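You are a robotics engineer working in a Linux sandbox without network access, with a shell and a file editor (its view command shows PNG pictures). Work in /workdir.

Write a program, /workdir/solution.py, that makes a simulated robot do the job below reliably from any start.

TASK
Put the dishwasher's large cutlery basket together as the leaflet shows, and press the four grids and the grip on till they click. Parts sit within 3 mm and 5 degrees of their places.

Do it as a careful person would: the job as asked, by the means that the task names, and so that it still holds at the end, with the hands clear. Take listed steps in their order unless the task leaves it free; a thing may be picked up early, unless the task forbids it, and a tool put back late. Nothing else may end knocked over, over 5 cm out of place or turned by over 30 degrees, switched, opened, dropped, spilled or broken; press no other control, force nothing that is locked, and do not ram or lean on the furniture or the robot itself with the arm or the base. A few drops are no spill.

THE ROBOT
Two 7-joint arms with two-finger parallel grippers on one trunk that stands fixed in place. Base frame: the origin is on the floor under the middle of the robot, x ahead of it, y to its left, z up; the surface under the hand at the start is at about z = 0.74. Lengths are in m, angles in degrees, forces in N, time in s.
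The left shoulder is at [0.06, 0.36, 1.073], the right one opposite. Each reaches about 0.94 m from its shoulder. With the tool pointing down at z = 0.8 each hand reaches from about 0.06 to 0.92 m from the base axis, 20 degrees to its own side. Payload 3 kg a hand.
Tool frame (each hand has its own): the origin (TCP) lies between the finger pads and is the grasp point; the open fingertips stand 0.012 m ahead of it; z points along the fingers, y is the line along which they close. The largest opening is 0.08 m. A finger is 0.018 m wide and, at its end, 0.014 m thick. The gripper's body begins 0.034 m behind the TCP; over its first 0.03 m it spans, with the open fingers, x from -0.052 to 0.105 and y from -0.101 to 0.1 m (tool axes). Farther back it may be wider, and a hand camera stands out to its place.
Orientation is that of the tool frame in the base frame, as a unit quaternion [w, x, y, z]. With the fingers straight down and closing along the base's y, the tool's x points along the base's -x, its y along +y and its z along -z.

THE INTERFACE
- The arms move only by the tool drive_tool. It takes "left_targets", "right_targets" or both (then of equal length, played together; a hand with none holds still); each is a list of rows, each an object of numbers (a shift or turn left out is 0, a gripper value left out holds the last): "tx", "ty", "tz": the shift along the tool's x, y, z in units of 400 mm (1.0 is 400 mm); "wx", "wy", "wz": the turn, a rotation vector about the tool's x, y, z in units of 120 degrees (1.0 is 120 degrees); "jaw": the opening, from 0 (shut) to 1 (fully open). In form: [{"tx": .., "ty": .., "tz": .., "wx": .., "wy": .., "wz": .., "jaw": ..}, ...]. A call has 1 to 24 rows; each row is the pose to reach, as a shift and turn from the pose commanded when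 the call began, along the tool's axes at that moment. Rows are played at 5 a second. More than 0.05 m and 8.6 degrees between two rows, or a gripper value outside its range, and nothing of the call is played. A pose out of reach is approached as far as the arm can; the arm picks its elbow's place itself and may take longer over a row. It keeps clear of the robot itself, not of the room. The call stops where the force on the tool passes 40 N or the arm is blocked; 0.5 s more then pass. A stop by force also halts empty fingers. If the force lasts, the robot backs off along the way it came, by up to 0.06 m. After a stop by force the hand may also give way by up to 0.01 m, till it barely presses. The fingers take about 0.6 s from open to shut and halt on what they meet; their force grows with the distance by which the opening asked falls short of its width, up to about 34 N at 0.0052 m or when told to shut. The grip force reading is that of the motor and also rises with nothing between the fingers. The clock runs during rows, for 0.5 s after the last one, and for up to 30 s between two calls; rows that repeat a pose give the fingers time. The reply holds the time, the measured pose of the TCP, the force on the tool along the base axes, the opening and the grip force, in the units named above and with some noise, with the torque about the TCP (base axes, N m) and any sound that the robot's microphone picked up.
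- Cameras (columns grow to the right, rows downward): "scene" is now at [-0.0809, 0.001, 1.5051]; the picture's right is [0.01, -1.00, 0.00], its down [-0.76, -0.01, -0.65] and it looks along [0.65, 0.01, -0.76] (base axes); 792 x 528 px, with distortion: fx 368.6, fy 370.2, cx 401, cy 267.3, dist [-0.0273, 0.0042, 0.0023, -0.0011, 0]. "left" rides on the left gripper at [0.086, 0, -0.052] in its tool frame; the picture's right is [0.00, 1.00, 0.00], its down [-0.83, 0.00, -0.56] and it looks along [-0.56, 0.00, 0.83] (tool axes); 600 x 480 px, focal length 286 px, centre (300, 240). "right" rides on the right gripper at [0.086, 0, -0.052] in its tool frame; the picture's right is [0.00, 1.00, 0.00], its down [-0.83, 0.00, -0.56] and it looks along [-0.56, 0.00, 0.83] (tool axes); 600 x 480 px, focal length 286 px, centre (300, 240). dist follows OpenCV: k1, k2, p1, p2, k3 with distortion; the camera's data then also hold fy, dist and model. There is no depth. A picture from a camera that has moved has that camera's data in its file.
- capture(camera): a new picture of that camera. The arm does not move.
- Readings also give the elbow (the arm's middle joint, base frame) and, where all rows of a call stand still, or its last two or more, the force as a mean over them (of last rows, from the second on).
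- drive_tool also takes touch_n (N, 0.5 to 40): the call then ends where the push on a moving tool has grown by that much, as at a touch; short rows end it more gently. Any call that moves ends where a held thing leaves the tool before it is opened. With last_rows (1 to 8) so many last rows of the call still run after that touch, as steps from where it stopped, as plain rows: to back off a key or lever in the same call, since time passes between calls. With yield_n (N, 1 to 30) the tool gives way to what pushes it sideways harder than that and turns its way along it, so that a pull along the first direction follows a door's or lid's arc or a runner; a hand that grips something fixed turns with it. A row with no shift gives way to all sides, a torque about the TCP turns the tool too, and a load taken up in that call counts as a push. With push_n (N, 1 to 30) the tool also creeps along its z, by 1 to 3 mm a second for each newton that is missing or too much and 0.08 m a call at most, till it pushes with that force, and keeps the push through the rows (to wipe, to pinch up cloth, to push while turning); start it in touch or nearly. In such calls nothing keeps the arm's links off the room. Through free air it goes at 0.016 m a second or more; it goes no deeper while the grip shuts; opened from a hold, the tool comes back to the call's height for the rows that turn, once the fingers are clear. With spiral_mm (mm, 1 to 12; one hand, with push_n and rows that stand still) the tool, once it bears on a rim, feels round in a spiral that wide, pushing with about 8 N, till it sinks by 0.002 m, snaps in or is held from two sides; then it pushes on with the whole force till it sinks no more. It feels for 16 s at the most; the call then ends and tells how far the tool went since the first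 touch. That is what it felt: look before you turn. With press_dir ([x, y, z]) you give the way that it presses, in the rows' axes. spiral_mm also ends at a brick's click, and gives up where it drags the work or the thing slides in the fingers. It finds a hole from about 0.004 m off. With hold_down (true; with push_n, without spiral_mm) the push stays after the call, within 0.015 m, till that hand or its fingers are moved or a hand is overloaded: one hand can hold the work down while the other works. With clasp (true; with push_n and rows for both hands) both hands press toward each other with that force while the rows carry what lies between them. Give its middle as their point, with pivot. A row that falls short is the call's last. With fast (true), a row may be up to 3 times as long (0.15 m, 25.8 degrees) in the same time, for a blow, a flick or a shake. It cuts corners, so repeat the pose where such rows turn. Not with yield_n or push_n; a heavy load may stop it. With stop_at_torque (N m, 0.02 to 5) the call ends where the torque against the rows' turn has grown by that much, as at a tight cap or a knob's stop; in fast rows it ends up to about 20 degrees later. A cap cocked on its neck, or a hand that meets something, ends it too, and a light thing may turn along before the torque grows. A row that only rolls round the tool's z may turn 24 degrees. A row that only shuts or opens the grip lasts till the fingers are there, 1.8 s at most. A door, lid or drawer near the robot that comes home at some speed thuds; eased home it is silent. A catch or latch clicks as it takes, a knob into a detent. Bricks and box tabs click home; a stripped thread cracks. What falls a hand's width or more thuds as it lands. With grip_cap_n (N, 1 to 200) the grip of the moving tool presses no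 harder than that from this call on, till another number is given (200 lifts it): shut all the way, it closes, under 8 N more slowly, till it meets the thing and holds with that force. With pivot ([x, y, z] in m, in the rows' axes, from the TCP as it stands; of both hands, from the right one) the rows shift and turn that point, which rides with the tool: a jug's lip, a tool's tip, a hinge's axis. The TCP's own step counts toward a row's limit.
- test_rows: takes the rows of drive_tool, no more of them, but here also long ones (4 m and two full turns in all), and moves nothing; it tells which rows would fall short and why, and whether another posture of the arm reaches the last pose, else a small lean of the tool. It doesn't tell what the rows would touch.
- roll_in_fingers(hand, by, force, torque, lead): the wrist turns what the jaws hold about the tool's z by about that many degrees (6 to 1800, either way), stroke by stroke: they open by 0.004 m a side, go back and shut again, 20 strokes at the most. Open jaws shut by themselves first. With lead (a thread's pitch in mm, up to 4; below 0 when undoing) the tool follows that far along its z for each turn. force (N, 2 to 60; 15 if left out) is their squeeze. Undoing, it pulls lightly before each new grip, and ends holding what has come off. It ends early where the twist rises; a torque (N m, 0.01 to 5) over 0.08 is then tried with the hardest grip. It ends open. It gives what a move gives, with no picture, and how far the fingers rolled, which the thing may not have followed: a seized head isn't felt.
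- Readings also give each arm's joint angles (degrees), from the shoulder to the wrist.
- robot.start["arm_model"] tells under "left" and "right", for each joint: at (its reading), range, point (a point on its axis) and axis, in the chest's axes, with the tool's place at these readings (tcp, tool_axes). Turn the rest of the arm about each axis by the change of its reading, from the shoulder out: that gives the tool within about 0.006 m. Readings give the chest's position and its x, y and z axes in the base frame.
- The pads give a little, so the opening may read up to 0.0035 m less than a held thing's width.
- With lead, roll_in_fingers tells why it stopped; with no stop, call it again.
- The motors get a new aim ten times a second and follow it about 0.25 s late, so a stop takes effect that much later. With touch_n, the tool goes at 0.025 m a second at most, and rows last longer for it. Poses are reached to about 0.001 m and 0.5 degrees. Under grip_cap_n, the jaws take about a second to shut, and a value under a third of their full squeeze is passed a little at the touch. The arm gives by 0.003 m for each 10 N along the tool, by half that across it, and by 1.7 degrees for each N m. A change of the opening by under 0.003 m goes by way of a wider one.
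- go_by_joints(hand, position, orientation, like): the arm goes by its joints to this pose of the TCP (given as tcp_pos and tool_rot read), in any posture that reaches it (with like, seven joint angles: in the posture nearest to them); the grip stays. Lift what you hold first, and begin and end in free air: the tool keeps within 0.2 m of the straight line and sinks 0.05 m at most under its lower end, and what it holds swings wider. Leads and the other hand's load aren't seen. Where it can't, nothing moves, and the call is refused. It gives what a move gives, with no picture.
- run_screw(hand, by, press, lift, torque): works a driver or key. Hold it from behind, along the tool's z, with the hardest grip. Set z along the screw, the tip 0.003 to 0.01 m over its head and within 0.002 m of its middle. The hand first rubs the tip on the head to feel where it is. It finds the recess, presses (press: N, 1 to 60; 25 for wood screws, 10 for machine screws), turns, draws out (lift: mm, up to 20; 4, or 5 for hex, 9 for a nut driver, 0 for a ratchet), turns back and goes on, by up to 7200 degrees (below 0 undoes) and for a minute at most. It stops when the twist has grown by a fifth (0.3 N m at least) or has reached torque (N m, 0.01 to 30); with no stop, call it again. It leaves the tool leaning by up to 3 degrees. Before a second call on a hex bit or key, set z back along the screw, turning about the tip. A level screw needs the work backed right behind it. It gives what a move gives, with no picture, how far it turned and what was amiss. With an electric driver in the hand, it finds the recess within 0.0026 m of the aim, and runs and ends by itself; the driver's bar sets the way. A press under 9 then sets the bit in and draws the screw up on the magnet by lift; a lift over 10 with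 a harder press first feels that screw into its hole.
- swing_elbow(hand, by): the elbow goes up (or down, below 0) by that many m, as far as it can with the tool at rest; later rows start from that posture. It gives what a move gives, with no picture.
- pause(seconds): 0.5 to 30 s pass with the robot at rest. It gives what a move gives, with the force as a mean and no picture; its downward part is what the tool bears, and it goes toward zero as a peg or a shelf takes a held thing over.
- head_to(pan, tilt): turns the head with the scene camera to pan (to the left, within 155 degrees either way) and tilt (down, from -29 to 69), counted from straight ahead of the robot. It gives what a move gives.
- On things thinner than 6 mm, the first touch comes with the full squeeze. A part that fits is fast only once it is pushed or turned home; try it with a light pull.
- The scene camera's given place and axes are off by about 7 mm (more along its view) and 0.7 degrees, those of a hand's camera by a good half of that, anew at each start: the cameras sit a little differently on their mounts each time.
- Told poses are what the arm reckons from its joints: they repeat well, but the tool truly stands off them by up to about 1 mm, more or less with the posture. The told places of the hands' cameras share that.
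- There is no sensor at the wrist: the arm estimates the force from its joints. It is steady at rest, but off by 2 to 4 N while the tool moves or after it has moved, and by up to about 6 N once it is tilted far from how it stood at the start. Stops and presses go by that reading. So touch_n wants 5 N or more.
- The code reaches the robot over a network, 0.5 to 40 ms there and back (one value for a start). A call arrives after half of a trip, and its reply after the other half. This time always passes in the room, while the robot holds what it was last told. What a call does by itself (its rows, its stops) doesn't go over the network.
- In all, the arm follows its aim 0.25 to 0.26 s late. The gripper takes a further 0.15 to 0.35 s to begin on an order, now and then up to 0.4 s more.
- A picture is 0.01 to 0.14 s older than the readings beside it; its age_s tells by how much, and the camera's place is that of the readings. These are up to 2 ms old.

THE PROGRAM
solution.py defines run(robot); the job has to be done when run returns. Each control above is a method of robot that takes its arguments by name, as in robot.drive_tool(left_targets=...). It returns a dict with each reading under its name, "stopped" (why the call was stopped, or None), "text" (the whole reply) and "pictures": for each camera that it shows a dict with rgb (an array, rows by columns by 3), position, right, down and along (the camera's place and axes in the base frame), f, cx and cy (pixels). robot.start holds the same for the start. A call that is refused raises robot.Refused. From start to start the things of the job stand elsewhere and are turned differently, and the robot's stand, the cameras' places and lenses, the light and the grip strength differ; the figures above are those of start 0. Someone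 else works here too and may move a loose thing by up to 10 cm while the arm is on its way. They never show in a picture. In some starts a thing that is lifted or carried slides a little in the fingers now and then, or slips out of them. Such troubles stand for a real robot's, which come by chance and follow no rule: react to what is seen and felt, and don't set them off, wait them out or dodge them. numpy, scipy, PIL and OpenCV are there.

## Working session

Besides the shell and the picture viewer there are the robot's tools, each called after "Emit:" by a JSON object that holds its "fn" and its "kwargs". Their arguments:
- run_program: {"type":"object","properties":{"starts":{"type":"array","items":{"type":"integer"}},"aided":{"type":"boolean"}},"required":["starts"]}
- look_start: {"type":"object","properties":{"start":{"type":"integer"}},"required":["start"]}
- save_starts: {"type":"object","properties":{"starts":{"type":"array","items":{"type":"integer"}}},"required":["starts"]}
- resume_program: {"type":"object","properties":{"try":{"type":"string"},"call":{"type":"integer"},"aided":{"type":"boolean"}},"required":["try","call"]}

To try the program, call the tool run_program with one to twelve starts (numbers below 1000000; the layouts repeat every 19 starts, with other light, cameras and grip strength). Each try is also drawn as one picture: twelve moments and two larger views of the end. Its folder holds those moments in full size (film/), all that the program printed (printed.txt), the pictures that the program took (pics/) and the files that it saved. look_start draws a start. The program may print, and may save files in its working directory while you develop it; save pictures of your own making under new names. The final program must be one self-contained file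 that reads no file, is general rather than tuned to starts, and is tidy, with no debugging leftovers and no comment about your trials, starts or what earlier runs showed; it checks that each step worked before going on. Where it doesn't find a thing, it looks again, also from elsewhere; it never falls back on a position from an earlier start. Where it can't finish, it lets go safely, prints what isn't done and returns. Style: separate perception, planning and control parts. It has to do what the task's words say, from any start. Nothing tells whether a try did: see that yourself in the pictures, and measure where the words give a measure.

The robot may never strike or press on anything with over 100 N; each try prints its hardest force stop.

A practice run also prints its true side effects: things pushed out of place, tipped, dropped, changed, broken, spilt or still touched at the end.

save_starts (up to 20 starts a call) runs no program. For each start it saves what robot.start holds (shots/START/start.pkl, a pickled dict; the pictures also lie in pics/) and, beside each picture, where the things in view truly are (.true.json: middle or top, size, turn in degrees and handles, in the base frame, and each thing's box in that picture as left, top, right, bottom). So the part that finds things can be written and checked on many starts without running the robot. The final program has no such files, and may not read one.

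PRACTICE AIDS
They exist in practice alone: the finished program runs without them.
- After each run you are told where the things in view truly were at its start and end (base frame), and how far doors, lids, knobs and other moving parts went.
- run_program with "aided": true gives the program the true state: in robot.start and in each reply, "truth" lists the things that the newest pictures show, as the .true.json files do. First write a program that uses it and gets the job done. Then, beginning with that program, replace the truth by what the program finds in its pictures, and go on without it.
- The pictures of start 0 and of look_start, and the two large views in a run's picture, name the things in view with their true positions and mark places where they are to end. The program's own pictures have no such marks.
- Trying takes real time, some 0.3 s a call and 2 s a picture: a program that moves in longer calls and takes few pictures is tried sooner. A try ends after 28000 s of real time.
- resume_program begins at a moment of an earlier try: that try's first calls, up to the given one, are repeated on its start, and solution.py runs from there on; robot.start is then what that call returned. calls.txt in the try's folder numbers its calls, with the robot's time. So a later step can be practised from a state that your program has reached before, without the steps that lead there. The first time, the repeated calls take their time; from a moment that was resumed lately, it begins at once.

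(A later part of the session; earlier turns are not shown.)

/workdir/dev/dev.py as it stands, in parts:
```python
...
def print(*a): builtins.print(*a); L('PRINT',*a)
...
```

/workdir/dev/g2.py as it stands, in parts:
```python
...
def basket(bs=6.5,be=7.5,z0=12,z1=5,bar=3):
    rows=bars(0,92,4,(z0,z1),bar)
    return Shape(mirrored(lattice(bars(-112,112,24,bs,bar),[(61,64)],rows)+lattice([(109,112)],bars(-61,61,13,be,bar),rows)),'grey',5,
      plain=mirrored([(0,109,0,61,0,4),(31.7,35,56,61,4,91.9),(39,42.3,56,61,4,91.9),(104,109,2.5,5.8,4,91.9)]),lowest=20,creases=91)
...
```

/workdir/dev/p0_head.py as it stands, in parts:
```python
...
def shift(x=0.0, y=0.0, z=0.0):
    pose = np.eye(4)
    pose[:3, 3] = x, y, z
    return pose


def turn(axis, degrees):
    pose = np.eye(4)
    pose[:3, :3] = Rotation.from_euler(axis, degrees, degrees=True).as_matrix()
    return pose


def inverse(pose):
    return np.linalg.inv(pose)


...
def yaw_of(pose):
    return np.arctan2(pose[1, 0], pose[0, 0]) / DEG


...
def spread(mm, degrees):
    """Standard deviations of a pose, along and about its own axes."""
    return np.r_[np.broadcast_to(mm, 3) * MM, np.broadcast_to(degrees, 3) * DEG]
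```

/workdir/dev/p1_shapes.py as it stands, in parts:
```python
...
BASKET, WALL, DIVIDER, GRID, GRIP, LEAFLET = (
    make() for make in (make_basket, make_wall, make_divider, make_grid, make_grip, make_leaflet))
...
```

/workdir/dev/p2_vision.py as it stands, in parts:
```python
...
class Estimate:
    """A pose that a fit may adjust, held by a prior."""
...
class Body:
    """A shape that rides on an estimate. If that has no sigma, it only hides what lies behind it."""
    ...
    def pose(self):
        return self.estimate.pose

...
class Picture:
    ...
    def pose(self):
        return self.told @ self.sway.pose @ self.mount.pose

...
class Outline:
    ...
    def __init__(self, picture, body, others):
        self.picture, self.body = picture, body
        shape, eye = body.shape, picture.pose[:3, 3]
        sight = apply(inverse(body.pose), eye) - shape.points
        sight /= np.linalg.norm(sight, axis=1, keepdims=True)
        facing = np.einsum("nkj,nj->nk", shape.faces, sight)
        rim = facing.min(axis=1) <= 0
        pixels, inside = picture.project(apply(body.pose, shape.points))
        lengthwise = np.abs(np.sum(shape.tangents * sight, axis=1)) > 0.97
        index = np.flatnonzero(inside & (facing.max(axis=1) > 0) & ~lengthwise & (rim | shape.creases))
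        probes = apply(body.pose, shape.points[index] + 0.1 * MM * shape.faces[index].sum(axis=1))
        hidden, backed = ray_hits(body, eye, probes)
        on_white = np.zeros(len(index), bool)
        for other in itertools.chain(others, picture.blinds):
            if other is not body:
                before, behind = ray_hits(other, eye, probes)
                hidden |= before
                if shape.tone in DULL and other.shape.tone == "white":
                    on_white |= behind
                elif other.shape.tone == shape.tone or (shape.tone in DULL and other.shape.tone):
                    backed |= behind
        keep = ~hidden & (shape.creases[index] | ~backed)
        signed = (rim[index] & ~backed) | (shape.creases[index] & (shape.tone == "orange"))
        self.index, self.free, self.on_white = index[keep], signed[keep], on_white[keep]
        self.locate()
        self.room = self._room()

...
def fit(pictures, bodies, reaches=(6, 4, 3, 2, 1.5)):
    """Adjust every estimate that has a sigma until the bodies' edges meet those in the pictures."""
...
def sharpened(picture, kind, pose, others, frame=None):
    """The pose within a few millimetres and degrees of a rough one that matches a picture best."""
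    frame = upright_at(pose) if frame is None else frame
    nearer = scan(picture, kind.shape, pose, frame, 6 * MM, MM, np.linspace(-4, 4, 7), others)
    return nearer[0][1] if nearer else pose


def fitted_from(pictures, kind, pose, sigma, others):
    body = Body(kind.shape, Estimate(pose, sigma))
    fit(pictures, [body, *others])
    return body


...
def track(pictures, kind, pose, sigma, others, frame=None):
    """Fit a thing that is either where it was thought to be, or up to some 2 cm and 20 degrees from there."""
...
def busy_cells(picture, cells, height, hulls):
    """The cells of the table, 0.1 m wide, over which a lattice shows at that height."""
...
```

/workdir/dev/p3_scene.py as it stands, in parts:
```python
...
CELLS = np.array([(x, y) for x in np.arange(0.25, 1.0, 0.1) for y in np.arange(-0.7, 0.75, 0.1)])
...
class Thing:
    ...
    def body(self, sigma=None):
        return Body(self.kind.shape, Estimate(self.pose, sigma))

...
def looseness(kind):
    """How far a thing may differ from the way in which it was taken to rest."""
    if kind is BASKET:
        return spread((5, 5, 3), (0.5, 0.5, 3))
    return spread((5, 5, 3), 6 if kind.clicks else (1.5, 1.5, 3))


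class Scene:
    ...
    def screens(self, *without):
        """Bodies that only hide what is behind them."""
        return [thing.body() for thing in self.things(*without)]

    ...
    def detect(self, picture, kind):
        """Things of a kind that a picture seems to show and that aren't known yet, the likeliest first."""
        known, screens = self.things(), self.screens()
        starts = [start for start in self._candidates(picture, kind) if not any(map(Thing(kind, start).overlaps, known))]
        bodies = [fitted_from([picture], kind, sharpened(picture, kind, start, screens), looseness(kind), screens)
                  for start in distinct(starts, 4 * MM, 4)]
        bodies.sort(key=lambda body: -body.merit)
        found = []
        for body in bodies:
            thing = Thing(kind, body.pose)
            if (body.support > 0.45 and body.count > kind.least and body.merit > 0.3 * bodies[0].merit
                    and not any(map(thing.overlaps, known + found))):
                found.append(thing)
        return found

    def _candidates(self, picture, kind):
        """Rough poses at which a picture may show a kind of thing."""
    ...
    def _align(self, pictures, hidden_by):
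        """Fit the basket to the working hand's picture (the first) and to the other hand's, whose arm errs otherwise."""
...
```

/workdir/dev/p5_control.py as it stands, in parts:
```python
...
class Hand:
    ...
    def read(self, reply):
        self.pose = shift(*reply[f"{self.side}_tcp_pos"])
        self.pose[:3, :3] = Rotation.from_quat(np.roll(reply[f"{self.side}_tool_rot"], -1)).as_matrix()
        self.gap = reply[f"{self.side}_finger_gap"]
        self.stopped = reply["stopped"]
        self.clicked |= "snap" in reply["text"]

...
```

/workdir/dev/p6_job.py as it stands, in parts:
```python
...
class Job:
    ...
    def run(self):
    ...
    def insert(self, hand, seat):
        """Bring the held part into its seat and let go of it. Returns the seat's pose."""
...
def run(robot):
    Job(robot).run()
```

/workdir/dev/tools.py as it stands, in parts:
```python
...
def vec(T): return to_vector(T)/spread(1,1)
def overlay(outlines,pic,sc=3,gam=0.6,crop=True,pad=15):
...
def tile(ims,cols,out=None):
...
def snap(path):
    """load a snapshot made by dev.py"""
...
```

View /workdir/runs/013_start0/film.png

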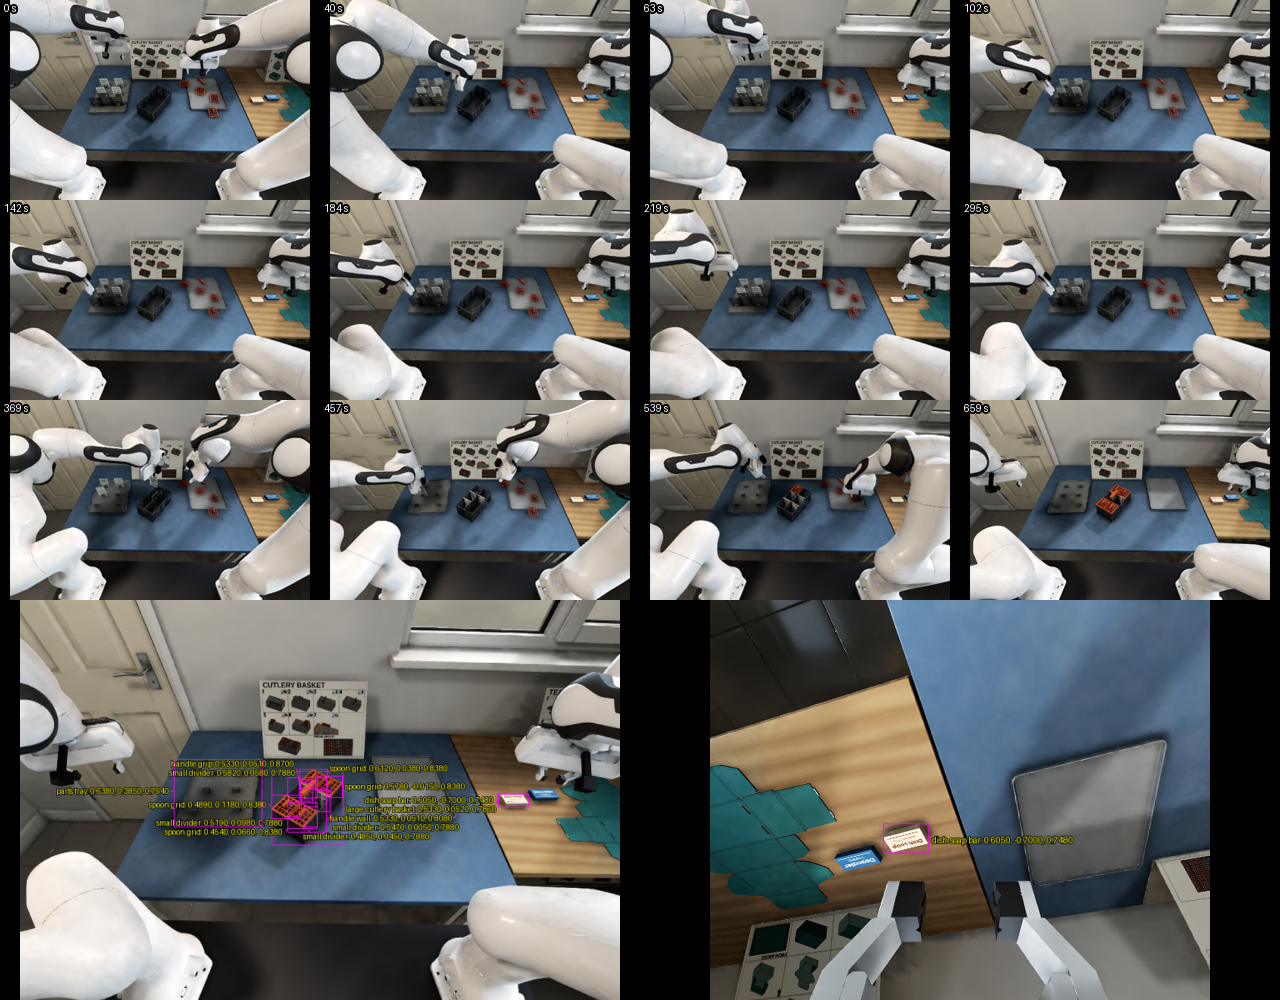

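```bash
cd /workdir/runs/013_start0; grep -v '^   [0-9]' log.txt | cut -c1-150 | sed -n '14,400p' | grep -v 'track basket' | head -150
```

```text
  > calibrate 1.9s True [ 3.3   3.33 -2.37 -0.03 -0.26  0.22] 0.75/0.74/3660 basket [532.1  48.4 740. ] yaw 146.6 lean 0.0 err [-0.9  0.4  0. ] -0.4
      track leaflet [ -1.73 -12.27  -5.06  -0.06  -0.05   1.4 ] 0.77/0.44/252
== step 0 handle wall call 19 real 58 cpu 20
  > detect 8.9s handle wall
  > detect 6.5s handle wall
  > detect 5.5s handle wall
        handle wall [533.4 379.  743.8] yaw 92.6 lean 0.4 err [-1.   0.1 -0.2] -0.4
      track handle wall [ 0.87 -0.01  0.21  0.49 -0.06 -0.14] 0.56/0.56/322
  > confirm 0.1s True handle wall [533.4 379.9 744. ] yaw 92.4 lean 0.1 err [-0.5  0.9  0. ] -0.6
      track handle wall [ 0.01 -0.16 -0.44  0.07 -0.09  0.07] 0.50/0.31/373
  > confirm 0.2s False handle wall [533.4 379.9 744. ] yaw 92.4 lean 0.1 err [-0.5  0.9  0. ] -0.6
  > detect 6.3s handle wall
PRINT Trying again: a handle wall isn't where it was.
== step 0 handle wall call 29 real 111 cpu 48
  > detect 7.5s handle wall
        handle wall [534.4 381.  740.3] yaw 92.6 lean 0.7 err [ 1.1  1.8 -3.7] -0.4
      track handle wall [-1.06  0.83  3.05 -0.39  0.09 -0.09] 0.52/0.52/294
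  > confirm 0.1s True handle wall [533.6 379.9 743.3] yaw 92.5 lean 0.3 err [-0.1  0.7 -0.7] -0.5
      track handle wall [-0.01 -0.14 -0.27  0.02 -0.04  0.03] 0.45/0.31/343
  > confirm 0.2s False handle wall [533.6 379.9 743.3] yaw 92.5 lean 0.3 err [-0.1  0.7 -0.7] -0.5
  > detect 6.2s handle wall
PRINT Trying again: a handle wall isn't where it was.
== step 0 handle wall call 35 real 140 cpu 62
  > detect 7.6s handle wall
  > detect 6.9s handle wall
  > detect 5.9s handle wall
        handle wall [533.4 379.2 744. ] yaw 92.5 lean 0.4 err [-1.1  0.4 -0. ] -0.5
      track handle wall [ 1.34 -0.05 -0.66  0.67 -0.41 -0.07] 0.54/0.54/306
  > confirm 0.1s True handle wall [533.4 380.6 743.3] yaw 92.4 lean 0.4 err [-0.3  1.3 -0.7] -0.6
      track handle wall [ 0.15  0.33  0.15  0.17 -0.1   0.07] 0.50/0.38/387
  > confirm 0.2s False handle wall [533.4 380.6 743.3] yaw 92.4 lean 0.4 err [-0.3  1.3 -0.7] -0.6
  > detect 6.4s handle wall
PRINT Trying again: a handle wall isn't where it was.
== step 0 handle wall call 45 real 195 cpu 90
  > detect 7.7s handle wall
  > detect 7.1s handle wall
  > detect 6.9s handle wall
        handle wall [533.5 379.5 744.1] yaw 92.7 lean 0.5 err [-1.   0.5  0.1] -0.3
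      track handle wall [ 0.51  0.15 -0.38  0.71 -0.12 -0.24] 0.57/0.57/321
  > confirm 0.1s True handle wall [533.4 380.  743.8] yaw 92.4 lean 0.3 err [-0.3  0.9 -0.2] -0.6
      track handle wall [-0.05 -0.11 -0.57  0.15 -0.06  0.01] 0.51/0.38/383
  > confirm 0.2s False handle wall [533.4 380.  743.8] yaw 92.4 lean 0.3 err [-0.3  0.9 -0.2] -0.6
  > detect 6.5s handle wall
PRINT Trying again: a handle wall isn't where it was.
== step 0 handle wall call 55 real 259 cpu 119
  > detect 8.5s handle wall
        handle wall [533.2 379.9 743.2] yaw 92.5 lean 0.3 err [-0.4  1.1 -0.8] -0.5
      track handle wall [ 0.11 -0.3   0.6  -0.07 -0.18  0.01] 0.56/0.56/318
  > confirm 0.1s True handle wall [533.5 380.1 743.8] yaw 92.5 lean 0.2 err [-0.2  1.  -0.2] -0.5
      track handle wall [ 0.    0.07 -0.09  0.1  -0.03  0.01] 0.50/0.35/395
  > confirm 0.2s False handle wall [533.5 380.1 743.8] yaw 92.5 lean 0.2 err [-0.2  1.  -0.2] -0.5
  > detect 6.6s handle wall
PRINT Trying again: a handle wall isn't where it was.
== step 0 handle wall call 61 real 298 cpu 134
  > detect 8.4s handle wall
        handle wall [534.9 381.1 739.7] yaw 92.7 lean 0.5 err [ 1.3  1.7 -4.3] -0.3
      track handle wall [-1.33  1.2   3.69 -0.15  0.28 -0.25] 0.53/0.53/300
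  > confirm 0.1s True handle wall [533.8 379.7 743.4] yaw 92.5 lean 0.3 err [ 0.   0.6 -0.6] -0.5
      track handle wall [ 0.07 -0.08  0.01 -0.04 -0.07  0.08] 0.51/0.44/363
  > confirm 0.2s False handle wall [533.8 379.7 743.4] yaw 92.5 lean 0.3 err [ 0.   0.6 -0.6] -0.5
  > detect 6.8s handle wall
PRINT Trying again: a handle wall isn't where it was.
== step 0 handle wall call 67 real 331 cpu 150
  > detect 8.2s handle wall
        handle wall [534.5 380.9 739.5] yaw 92.7 lean 0.7 err [ 1.2  1.6 -4.5] -0.3
      track handle wall [-0.96  0.94  3.82 -0.33  0.17 -0.18] 0.54/0.54/307
  > confirm 0.1s True handle wall [533.7 379.9 743.3] yaw 92.5 lean 0.3 err [-0.   0.8 -0.7] -0.5
      track handle wall [ 0.07  0.25  0.21  0.1  -0.02 -0.  ] 0.48/0.31/363
  > confirm 0.2s False handle wall [533.7 379.9 743.3] yaw 92.5 lean 0.3 err [-0.   0.8 -0.7] -0.5
  > detect 6.8s handle wall
PRINT Trying again: a handle wall isn't where it was.
== step 0 handle wall call 73 real 368 cpu 165
  > detect 8.3s handle wall
  > detect 7.0s handle wall
  > detect 6.0s handle wall
        handle wall [533.2 379.2 744.6] yaw 92.6 lean 0.4 err [-1.3  0.2  0.6] -0.4
      track handle wall [ 0.74 -0.7  -0.8   0.52 -0.23 -0.09] 0.53/0.53/307
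  > confirm 0.1s True handle wall [533.8 380.  743.8] yaw 92.5 lean 0.2 err [-0.   0.8 -0.2] -0.5
      track handle wall [ 0.03 -0.04 -0.39  0.13 -0.08  0.03] 0.52/0.47/397
  > confirm 0.2s True handle wall [533.9 380.  743.4] yaw 92.5 lean 0.3 err [ 0.2  0.7 -0.6] -0.5
      track handle wall [-0.12 -0.87  0.8   0.25  0.35 -0.12] 0.84/0.16/487
  > gauge 0.8s True 0.73/0.70/1369 0.86/0.29/506 sway [ 2.79 -0.51  1.05 -0.2  -0.36  0.44]
        basket [531.9  49.  740. ] yaw 146.6 lean 0.0 err [-1.1  1.   0. ] -0.4
        handle wall [532.6  49.8 891.8] yaw 146.6 lean 0.3 err [-0.7  0.8 -1.2] -0.4
  > enter correction [ 0.35  0.77  0.   -0.13 -0.22  0.01]
  > enter handle wall True [-0.43 -0.04 -0.67 -0.13 -0.22  0.01]
  > offset_from_seat 0.7s None
  > offset_from_seat 0.7s None
  > offset_from_seat 0.7s None
== step 1 divider call 110 real 496 cpu 190
  > detect 7.0s divider
        divider [726.1 333.  743.6] yaw 91.3 lean 0.5 err [ 0.4 -0.9 -0.4] -1.7
        divider [720.8 443.5 744.4] yaw 92.4 lean 0.1 err [-0.3 -0.5  0.4] -0.6
        divider [630.7 328.9 743.8] yaw 92.0 lean 0.1 err [-0.2 -0.2 -0.2] -1.0
        divider [626.2 439.3 743.8] yaw 92.2 lean 0.1 err [ 0.2  0.3 -0.2] -0.8
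      track divider [ 1.75  1.74  3.5   0.78 -0.83  0.58] 0.66/0.66/216
  > confirm 0.1s True divider [628.9 330.6 747.3] yaw 92.6 lean 1.3 err [-1.3  0.9  3.3] -0.4
      track divider [-2.03 -2.56 -2.85 -0.63  0.95 -0.25] 0.74/0.57/431
  > confirm 0.2s True divider [631.5 328.7 744.4] yaw 92.3 lean 0.3 err [ 0.7 -0.2  0.4] -0.7
      track divider [ 0.69  0.1  -0.43  0.15  0.22  0.12] 0.70/0.68/224
  > gauge 1.1s True 0.76/0.75/1840 0.69/0.67/221 sway [ 1.72  0.03  0.95 -0.19 -0.27  0.6 ]
        basket [532.7  48.5 740. ] yaw 146.5 lean 0.0 err [-0.3  0.5  0. ] -0.5
        divider [580.8  55.  892.4] yaw 56.7 lean 0.4 err [-0.2 -0.7  0.4] -0.3
  > enter correction [ 1.16 -0.84  0.01 -0.25 -0.45 -0.25]
  > enter divider True [  0.12  -0.23 -18.     0.04  -0.03   0.17]
  > offset_from_seat 0.7s [-0.15 -0.79  0.07 -0.53 -0.19 -0.22]
== step 2 divider call 130 real 555 cpu 200
      track divider [ 1.63  1.45  2.36  0.55 -0.96  1.23] 0.67/0.67/222
  > confirm 0.1s True divider [724.6 334.6 745.9] yaw 92.5 lean 1.3 err [-0.6 -0.1  1.9] -0.5
      track divider [-1.41 -1.58 -2.07 -0.71  0.63 -0.33] 0.74/0.65/390
  > confirm 0.2s True divider [726.2 333.3 743.8] yaw 92.2 lean 0.4 err [ 0.5 -0.9 -0.2] -0.8
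      track divider [1.89 0.03 0.13 0.1  0.6  0.07] 0.59/0.45/189
  > gauge 0.9s True 0.76/0.66/1802 0.58/0.42/187 sway [ 0.68 -0.18  1.2  -0.24 -0.29  0.52]
        basket [533.2  49.3 740. ] yaw 146.7 lean 0.0 err [0.2 0.3 0. ] -0.3
        divider [547.2   4.1 893.4] yaw 56.8 lean 0.6 err [0.4 1.5 0.4] -0.2
  > enter correction [ 2.54 -0.69  0.03 -0.16 -0.73 -0.09]
  > enter divider True [  0.63   0.08 -17.71   0.06   0.31   0.42]
  > offset_from_seat 0.7s [-0.1   0.03 -0.21 -0.07 -0.29 -0.35]
== step 3 divider call 149 real 610 cpu 203
      track divider [ 0.83  1.86  1.76  0.96 -0.8   0.06] 0.68/0.68/225
  > confirm 0.1s True divider [718.9 444.2 746.2] yaw 92.4 lean 1.1 err [-1.4 -0.3  2.2] -0.6
      track divider [-0.92 -1.17 -1.54 -0.11 -0.   -0.13] 0.70/0.66/417
  > confirm 0.2s True divider [720.1 443.4 744.6] yaw 92.3 lean 1.1 err [-0.3 -1.2  0.6] -0.7
      track divider [ 0.03 -0.29 -0.45  0.04  1.05  0.42] 0.64/0.57/208
  > gauge 1.1s True 0.73/0.72/1849 0.64/0.54/209 sway [ 1.14 -0.69  0.49 -0.23 -0.27  0.47]
        basket [532.7  49.  740. ] yaw 146.7 lean 0.0 err [-0.3  0.   0. ] -0.3
        divider [518.   96.8 891.2] yaw 56.4 lean 0.9 err [ 0.5 -0.7  0.2] 0.4
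  > enter correction [ 1.91 -1.21  0.04  0.16 -1.03  0.32]
  > enter divider True [  0.56  -0.15 -17.82  -0.02   0.04  -0.09]
  > offset_from_seat 0.8s [-0.25 -0.2  -0.15  0.01  0.1   0.  ]
== step 4 divider call 167 real 660 cpu 205
      track divider [ 0.6   3.24  1.67  1.13 -0.95  0.45] 0.66/0.66/215
  > confirm 0.1s True divider [622.9 439.8 745.5] yaw 92.7 lean 1.6 err [-1.1  0.1  1.5] -0.3
      track divider [-1.68 -1.89 -1.67 -0.54  0.5  -0.55] 0.73/0.67/380
  > confirm 0.2s True divider [624.8 438.2 743.8] yaw 92.1 lean 0.8 err [ 0.4 -1.1 -0.2] -0.9
      track divider [ 1.76  0.08  0.91 -0.09  0.62 -0.38] 0.64/0.60/232
  > gauge 0.8s True 0.75/0.69/1837 0.64/0.60/229 sway [ 1.28  0.48 -0.26 -0.15 -0.22  0.52]
        basket [532.7  50.1 740. ] yaw 146.5 lean 0.0 err [0.7 0.1 0. ] -0.5
        divider [484.1  45.2 891.5] yaw 56.2 lean 0.6 err [0.5 0.4 0.5] -0.8
  > enter correction [ 1.59 -0.43  0.02  0.25 -0.72  0.27]
  > enter divider True [  0.16  -0.09 -17.49  -0.24   0.19   0.11]
  > offset_from_seat 0.6s [-0.08 -0.04  0.23 -0.2  -0.18  0.16]
== step 5 grid call 186 real 717 cpu 207
  > detect 0.9s grid
        grid [ 490.2 -347.3  740.7] yaw 5.5 lean 5.2 err [ 0.  -1.4 -2.8] 0.5
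        grid [ 620.9 -386.7  739.6] yaw 173.2 lean 0.5 err [ 1.9 -0.6 -3.9] 0.2
        grid [ 688.2 -293.9  740.6] yaw 169.2 lean 0.6 err [ 0.3  0.2 -2.9] 0.2
  > detect 0.5s grid
        grid [ 770.1 -174.9  740.6] yaw 87.8 lean 6.3 err [-0.   0.4 -3. ] 0.8
      track grid [ 0.71  1.31  1.17 -0.07 -0.76  0.14] 0.96/0.96/360
```

```bash
cd /workdir/runs/013_start0; sed -n '/== step 5/,$p' log.txt | grep -v '^   [0-9]* \(pic\|[lr] t\)' | grep -v 'track basket' | cut -c1-150 | tail -n +8; grep -n 'heard' log.txt | cut -c1-220; sed -n '/== step 9/,$p' log.txt | grep '^   [0-9]' | cut -c1-170
```

```text
      track grid [ 0.71  1.31  1.17 -0.07 -0.76  0.14] 0.96/0.96/360
  > confirm 0.1s True grid [ 490.6 -345.9  742. ] yaw 5.6 lean 6.0 err [ 0.3 -0.  -1.6] 0.6
      track grid [ 0.29 -0.    0.21 -0.12  0.03 -0.1 ] 0.90/0.90/685
  > confirm 0.1s True grid [ 490.9 -345.9  742.2] yaw 5.5 lean 5.9 err [ 0.6  0.  -1.4] 0.5
      track grid [ 0.01 -0.28  0.53  0.07 -0.34  0.23] 0.62/0.60/238
  > gauge 0.9s True 0.70/0.62/943 0.70/0.67/267 sway [-1.25 -0.06  0.27 -0.03  0.44 -0.31]
        basket [533.1  49.5 740. ] yaw 147.3 lean 0.0 err [ 0.1 -0.5  0. ] 0.3
        grid [611.1  35.5 892.5] yaw 146.7 lean 0.4 err [ 0.1  0.6 -1. ] 0.7
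  > enter correction [-0.12  1.39  0.   -0.08 -0.1   0.59]
  > enter grid True [ 0.21 -0.49  0.27  0.06 -0.02  0.01]
== step 6 grid call 208 real 783 cpu 210
      track grid [ 1.22 -0.54  2.31 -0.62 -0.3   0.19] 0.96/0.96/353
  > confirm 0.1s True grid [ 619.8 -386.   741.9] yaw 173.4 lean 0.2 err [ 0.8 -0.1 -1.6] 0.4
      track grid [-0.21  0.22  0.07  0.11  0.53 -0.1 ] 0.94/0.92/701
  > confirm 0.1s True grid [ 620.  -386.3  742. ] yaw 173.3 lean 0.5 err [ 0.9 -0.3 -1.5] 0.3
      track grid [ 0.45  0.18  0.53  0.3  -0.75  0.02] 0.68/0.66/259
  > gauge 0.7s True 0.70/0.70/886 0.73/0.67/277 sway [-1.47 -0.08  0.24 -0.02  0.5  -0.01]
        basket [533.7  50.4 740. ] yaw 147.3 lean 0.0 err [0.7 0.4 0. ] 0.3
        grid [577.8 -17.4 892.8] yaw -32.3 lean 1.1 err [ 0.6  0.7 -0.7] 0.7
  > enter correction [ 0.14  1.91  0.   -0.06  0.71 -0.41]
  > enter grid True [0.37 0.22 0.8  0.11 0.06 0.06]
== step 7 grid call 226 real 827 cpu 212
      track grid [-0.2  -0.3   1.51 -0.86  0.05  0.25] 0.97/0.97/355
  > confirm 0.1s True grid [ 688.5 -293.6  742.1] yaw 169.5 lean 0.4 err [ 0.5  0.3 -1.4] 0.5
      track grid [-0.67  0.77 -0.68  0.21  0.81  0.02] 0.92/0.89/687
  > confirm 0.2s True grid [ 689.  -294.5  741.4] yaw 169.5 lean 0.6 err [ 0.8 -0.5 -2.1] 0.5
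      track grid [-0.22  1.7   1.1  -0.25 -0.88  0.02] 0.74/0.59/256
  > gauge 0.8s True 0.70/0.57/630 0.74/0.62/259 sway [-0.11  0.59 -0.57 -0.09  0.13 -0.2 ]
        basket [533.2  49.8 740. ] yaw 147.2 lean 0.0 err [-0.8 -0.2  0. ] 0.2
        grid [486.2 114.7 893.9] yaw 147.6 lean 1.0 err [-0.6 -0.4 -1.6] 0.6
  > enter correction [ 0.75 -2.5   0.   -0.3   0.78 -0.37]
  > enter grid True [-0.13  0.57  0.41 -0.02  0.1   0.1 ]
== step 8 grid call 244 real 873 cpu 213
      track grid [-0.63  0.64  1.33  0.57 -0.49  0.13] 0.95/0.95/357
  > confirm 0.1s True grid [ 769.4 -175.4  742. ] yaw 88.0 lean 5.7 err [-0.6 -0.1 -1.6] 1.0
      track grid [-1.07 -1.01 -0.82 -1.11  0.23 -0.24] 0.70/0.65/517
  > confirm 0.2s True grid [ 770.4 -176.5  741.3] yaw 87.7 lean 6.1 err [ 0.2 -1.2 -2.3] 0.7
      track grid [-1.72  0.99  2.    1.86  0.86  0.15] 0.76/0.73/243
  > gauge 0.7s True 0.63/0.60/532 0.76/0.72/242 sway [-0.37  1.34  0.07  0.02  0.32 -0.31]
        basket [534.1  51.4 740. ] yaw 147.3 lean 0.0 err [0.1 0.4 0. ] 0.3
        grid [453.7  61.  893. ] yaw 147.6 lean 2.2 err [ 0.8 -0.5 -0.5] 0.6
  > enter correction [ 3.34 -0.68 -0.1   0.81  1.83 -0.28]
  > enter grid True [-0.35  0.06  0.23  0.26  0.22  0.23]
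== step 9 grip call 260 real 905 cpu 215
  > detect 0.6s grip
        grip [ 800.3 -321.   741.3] yaw 28.4 lean 2.3 err [ 1.3  0.3 -2.7] -0.6
      track grip [ 0.62 -1.74 -0.01 -1.95 -1.5   0.8 ] 0.99/0.99/134
  > confirm 0.1s True grip [ 801.6 -322.3  741.4] yaw 29.3 lean 3.9 err [ 2.3 -0.8 -2.6] 0.3
      track grip [-0.52  1.13  1.04  3.58  0.99 -0.41] 0.93/0.92/238
  > confirm 0.2s True grip [ 800.6 -321.5  742.3] yaw 28.8 lean 0.9 err [ 1.7 -0.4 -1.7] -0.2
      track grip [-0.47 -1.03  0.93 -0.07  0.02  1.1 ] 0.71/0.66/68
  > gauge 0.8s True 0.57/0.46/630 0.76/0.73/74 sway [-1.02  0.81 -0.25 -0.03  0.21 -0.04]
        basket [532.3  51.3 740. ] yaw 147.2 lean 0.0 err [-0.7 -0.7  0. ] 0.2
        grip [533.7  51.3 893.1] yaw -32.4 lean 0.5 err [-0.3 -0.8 -0.9] 0.6
  > enter correction [-1.18  0.37  0.   -0.61  0.11 -0.41]
  > enter grip True [-0.84  0.16  0.61  0.32  0.43  0.06]
PRINT The basket is put together.
PRINT calls 280 pics 97 sim 660 real 951 cpu 217 blocked 0
392:   206 r t=522 n=11 p=[611.8  37.  850.3] y=147 l=0 F=[-2.  2.  0.] g=4.2 T8 heard: snap stopped in row 11 (right hand): the force on the tool changed by as much as was asked; the commanded pose now lies on the row's
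422:   224 r t=556 n=11 p=[577.9 -15.6 849.3] y=147 l=0 F=[-5.  1.  6.] g=4.2 T8 heard: snap
452:   242 r t=594 n=11 p=[489.4 118.3 848.5] y=-33 l=1 F=[-2. -1.  1.] g=4.2 T8 heard: snap stopped in row 11 (right hand): the force on the tool changed by as much as was asked; the commanded pose now lies on the row's
480:   258 r t=619 n=11 p=[454.5  66.7 848.3] y=57 l=1 F=[-2.  2.  1.] g=31.1 T8 heard: snap stopped in row 11 (right hand): the force on the tool changed by as much as was asked; the commanded pose now lies on the row's
512:   276 r t=649 n=12 p=[534.8  52.1 877.3] y=-33 l=1 F=[-3.  1.  7.] g=13.3 T8 heard: snap
   261 r t=625 n=16 p=[ 459.8 -380.8 1080.8] y=0 l=5 F=[-2.  2. -1.] g=80.1 
   262 pic right
   263 r t=629 n=10 p=[ 708.3 -287.6  935.9] y=-20 l=5 F=[-2.  1. -2.] g=80.1 
   264 pic right
   265 r t=631 n=9 p=[ 801.1 -322.   817.9] y=29 l=4 F=[-3.  1. -1.] g=80.1 
   266 pic right
   267 r t=633 n=2 p=[ 801.1 -321.7  804.3] y=29 l=1 F=[-3.  1.  1.] g=34.3 
   268 r t=635 n=9 p=[ 800.8 -320.8  759.3] y=29 l=1 F=[-2.  0.  1.] g=34.3 T8
   269 r t=636 n=1 p=[ 800.8 -320.9  759.3] y=29 l=1 F=[-2.  1.  1.] g=13.3 
   270 r t=637 n=3 p=[ 800.7 -320.7  798.4] y=29 l=1 F=[-2.  1. -2.] g=13.3 
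   271 r t=642 n=20 p=[535.2  52.1 909.1] y=-33 l=0 F=[-1.  0.  0.] g=13.3 
   272 l t=644 n=4 p=[ 500.7  239.3 1055.9] y=-80 l=25 F=[ 1.  0. -0.] g=79.4 
   273 pic left
   274 pic right
   275 r t=646 n=4 p=[533.8  52.6 895.4] y=-33 l=0 F=[-2.  0.  0.] g=13.3 T8
   276 r t=649 n=12 p=[534.8  52.1 877.3] y=-33 l=1 F=[-3.  1.  7.] g=13.3 T8 heard: snap
   277 r t=650 n=1 p=[534.7  52.2 877.3] y=-33 l=1 F=[-2.  1.  1.] g=29.4 
   278 r t=651 n=3 p=[533.6  52.5 934.1] y=-33 l=1 F=[-2.  0. -1.] g=29.4 
   279 l t=655 n=16 p=[ 378.3  519.9 1079.7] y=15 l=0 F=[0. 1. 0.] g=79.4 
   280 r t=660 n=19 p=[ 380.  -520.7 1080.5] y=-15 l=0 F=[-4.  2.  0.] g=29.4 
```

```bash
cd /workdir/dev; ls ../runs/013_start0/s0[0-9]*  | xargs -n1 basename | tail -8| tr '\n' ' '; cat > /tmp/q.py <<'E'
import sys; sys.path.insert(0,'/workdir/dev')
from tools import *
_,S,part,pics=snap('013_start0/s029_confirm')
b=track(pics,WALL,part.pose,looseness(WALL),S.screens(part)); outs=fit(pics,[b,*S.screens(part)],(1.5,1.5))
ims=[overlay(outs,p,2) for p in pics]
f=sorted(glob.glob('/workdir/runs/013_start0/s*offset*'))[0]
_,S,pics,k,seat=snap(f); bk=S._align(pics,[Thing(k,S.basket.pose@seat).body()]); b=Thing(k,bk.pose@seat).body(spread(1,1)); outs=fit(pics,[b,*S.screens()]); print(b.support,b.count,vec(inverse(bk.pose@seat)@b.pose))
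ims+=[overlay(outs,p,2,pad=40) for p in pics]
tile(ims,4,'a')
E
python3 /tmp/q.py
```

```text
s073_detect_wall.pkl s075_detect_wall.pkl s077_detect_wall.pkl s079_detect_wall.pkl s081_confirm.pkl s083_confirm.pkl s091_gauge.pkl s097_offset_from_seat.pkl 0.358695652173913 99 [-0.92  0.2  -2.97 -0.24 -1.26  1.99]
```

View /workdir/pics/a.png

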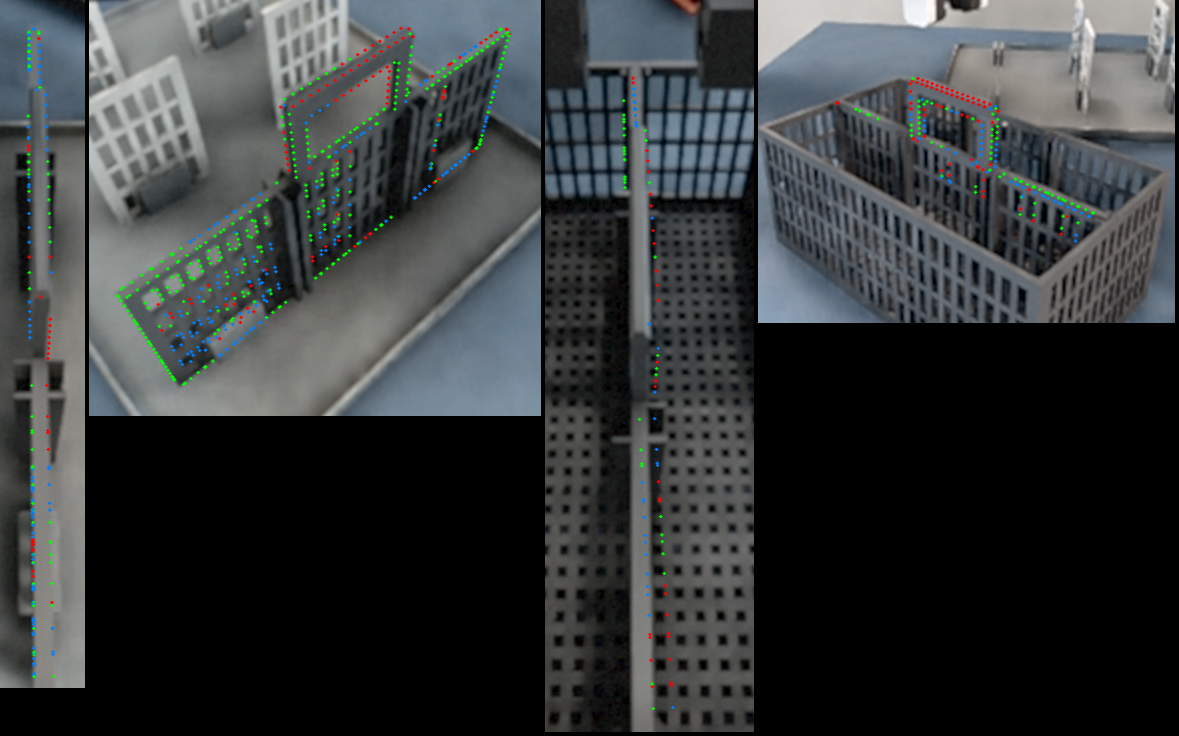

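```bash
cd /workdir/dev; python3 - <<'E'
s=open('p2_vision.py').read()
s=s.replace('''        signed = (rim[index] & ~backed) | (shape.creases[index] & (shape.tone == "orange"))
''','''        signed = (rim[index] & ~backed) | (shape.creases[index] & (shape.tone == "orange"))
        signed &= ~(shape.creases[index] & (shape.tone == "dark"))     # a lit top may be the brighter side
''')
open('p2_vision.py','w').write(s)
s=open('p3_scene.py').read()
s=s.replace("body.support > 0.45 and body.count > kind.least","body.support > 0.35 and body.count > kind.least")
open('p3_scene.py','w').write(s)
E
cat > /tmp/q.py <<'E'
import sys; sys.path.insert(0,'/workdir/dev')
from tools import *
for f in sorted(glob.glob('/workdir/runs/013_start0/s0*confirm*'))[:10]:
    _,S,part,pics=snap(f)
    b=track(pics,WALL,part.pose,looseness(WALL),S.screens(part)); r='%.2f %.2f %d'%(b.support,b.weakest,b.count)
    if len(pics)>1:
      for d in (.004,.01,.03):
        bb=Thing(WALL,b.pose@shift(0,d)).body(spread(.1,.01)); fit(pics[:1],[bb],(1.5,1.5)); r+='  moved %.2f'%bb.support
    print(f[-16:],r,b.pose[:3,3]*1000)
for f in sorted(glob.glob('/workdir/runs/013_start0/s0*detect_wall*'))[:3]:
    _,S,p,k=snap(f); t=time.time(); print([(x.pose[:3,3]*1000) for x in S.detect(p,k)],time.time()-t)
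import cProfile,pstats
cProfile.run('S.detect(p,k)','/tmp/prof'); pstats.Stats('/tmp/prof').sort_stats('cumtime').print_stats(12)
E
python3 /tmp/q.py | cut -c1-150
```

```text
s027_confirm.pkl 0.58 0.58 336 [533.58 379.84 743.63]
s029_confirm.pkl 0.54 0.41 407  moved 0.14  moved 0.13  moved 0.15 [533.88 379.9  742.99]
s033_confirm.pkl 0.47 0.47 268 [534.82 380.12 740.54]
s035_confirm.pkl 0.55 0.55 414  moved 0.06  moved 0.15  moved 0.15 [534.12 379.76 742.41]
s043_confirm.pkl 0.55 0.55 314 [533.69 380.5  742.89]
s045_confirm.pkl 0.51 0.42 385  moved 0.09  moved 0.10  moved 0.10 [534.21 380.45 742.26]
s053_confirm.pkl 0.55 0.55 310 [533.52 379.96 743.35]
s055_confirm.pkl 0.53 0.51 403  moved 0.08  moved 0.04  moved 0.11 [533.66 379.91 742.95]
s059_confirm.pkl 0.54 0.54 308 [533.8  380.02 743.25]
s061_confirm.pkl 0.50 0.46 384  moved 0.01  moved 0.11  moved 0.10 [534.04 380.08 742.86]
[] 8.87451171875
[array([586.09, 249.83, 741.88])] 7.305715322494507
[array([533.21, 379.05, 744.07])] 6.385632514953613
Wed Dec 23 18:01:19 2026    /tmp/prof

         1380060 function calls (1380048 primitive calls) in 7.095 seconds

   Ordered by: cumulative time
   List reduced from 207 to 12 due to restriction <12>

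   ncalls  tottime  percall  cumtime  percall filename:lineno(function)
        1    0.000    0.000    7.095    7.095 {built-in method builtins.exec}
        1    0.000    0.000    7.095    7.095 <string>:1(<module>)
        1    0.000    0.000    7.095    7.095 /workdir/dev/p3_scene.py:62(detect)
       57    2.716    0.048    6.991    0.123 /workdir/dev/p2_vision.py:267(scan)
        1    0.001    0.001    6.892    6.892 /workdir/dev/p3_scene.py:77(_candidates)
        2    0.001    0.000    6.864    3.432 /workdir/dev/p2_vision.py:342(search)
     1971    0.139    0.000    2.247    0.001 /workdir/dev/p2_vision.py:120(__init__)
    62342    1.372    0.000    1.372    0.000 {method 'reduce' of 'numpy.ufunc' objects}
     8090    0.193    0.000    0.897    0.000 /workdir/dev/p2_vision.py:94(ray_hits)
     4029    0.008    0.000    0.716    0.000 /workdir/dev/p2_vision.py:88(sample)
```

```bash
cd /workdir/dev; cat > /tmp/q.py <<'E'
import sys; sys.path.insert(0,'/workdir/dev')
from tools import *
ims=[]
for f in sorted(glob.glob('/workdir/runs/013_start0/s0*detect_wall*'))[:2]:
    _,S,p,k=snap(f); print(len(busy_cells(p,CELLS,.045,[Body(t.kind.hull,Estimate(t.pose)) for t in (S.leaflet,S.basket)])))
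    for st in S._candidates(p,k):
        b=fitted_from([p],k,sharpened(p,k,st,S.screens()),looseness(k),S.screens()); print(st[:2,3]*1000,round(yaw_of(st)),b.pose[:3,3]*1000,round(yaw_of(b.pose),1),'%.2f %d'%(b.support,b.count))
    b=Thing(k,shift(.5338,.379,.744)@turn('z',92.6)).body(spread(2,.5)); outs=fit([p],[b]); print('true',b.support,b.count,b.pose[:3,3]); ims.append(overlay(outs,p,4))
tile(ims,2,'a')
E
python3 /tmp/q.py | cut -c1-150
```

```text
41
[ 685. -130.] 120 [ 679.61 -136.2   741.99] 119.7 1.00 24
[715. -60.] 145 [714.11 -57.52 742.08] 145.0 0.27 50
[ 660. -110.] 110 [ 665.65 -107.31  742.03] 113.0 0.84 16
[530. 385.] 90 [536.14 380.12 740.71] 94.0 0.32 241
[645. -60.] 85 [639.6  -62.75 742.06] 83.7 0.18 5
[815.  60.] 90 [811.28  54.42 742.53] 91.7 0.29 56
true 0.45794392523364486 343 [0.53 0.38 0.74]
32
[570. 115.] 140 [570.63 113.45 741.66] 140.2 0.41 45
[930. 260.] 0 [936.59 262.11 742.25] 1.7 0.54 55
[ 845. -105.] 90 [ 849.16 -103.46  741.66] 92.1 0.42 25
[595. 115.] 130 [584.5  106.49 742.16] 136.9 0.30 50
[540. 250.] 5 [537.08 247.62 741.73] 2.6 0.85 119
[580. 255.] 0 [586.09 249.83 741.88] 2.5 0.89 193
true 0.610738255033557 91 [0.53 0.38 0.74]
```

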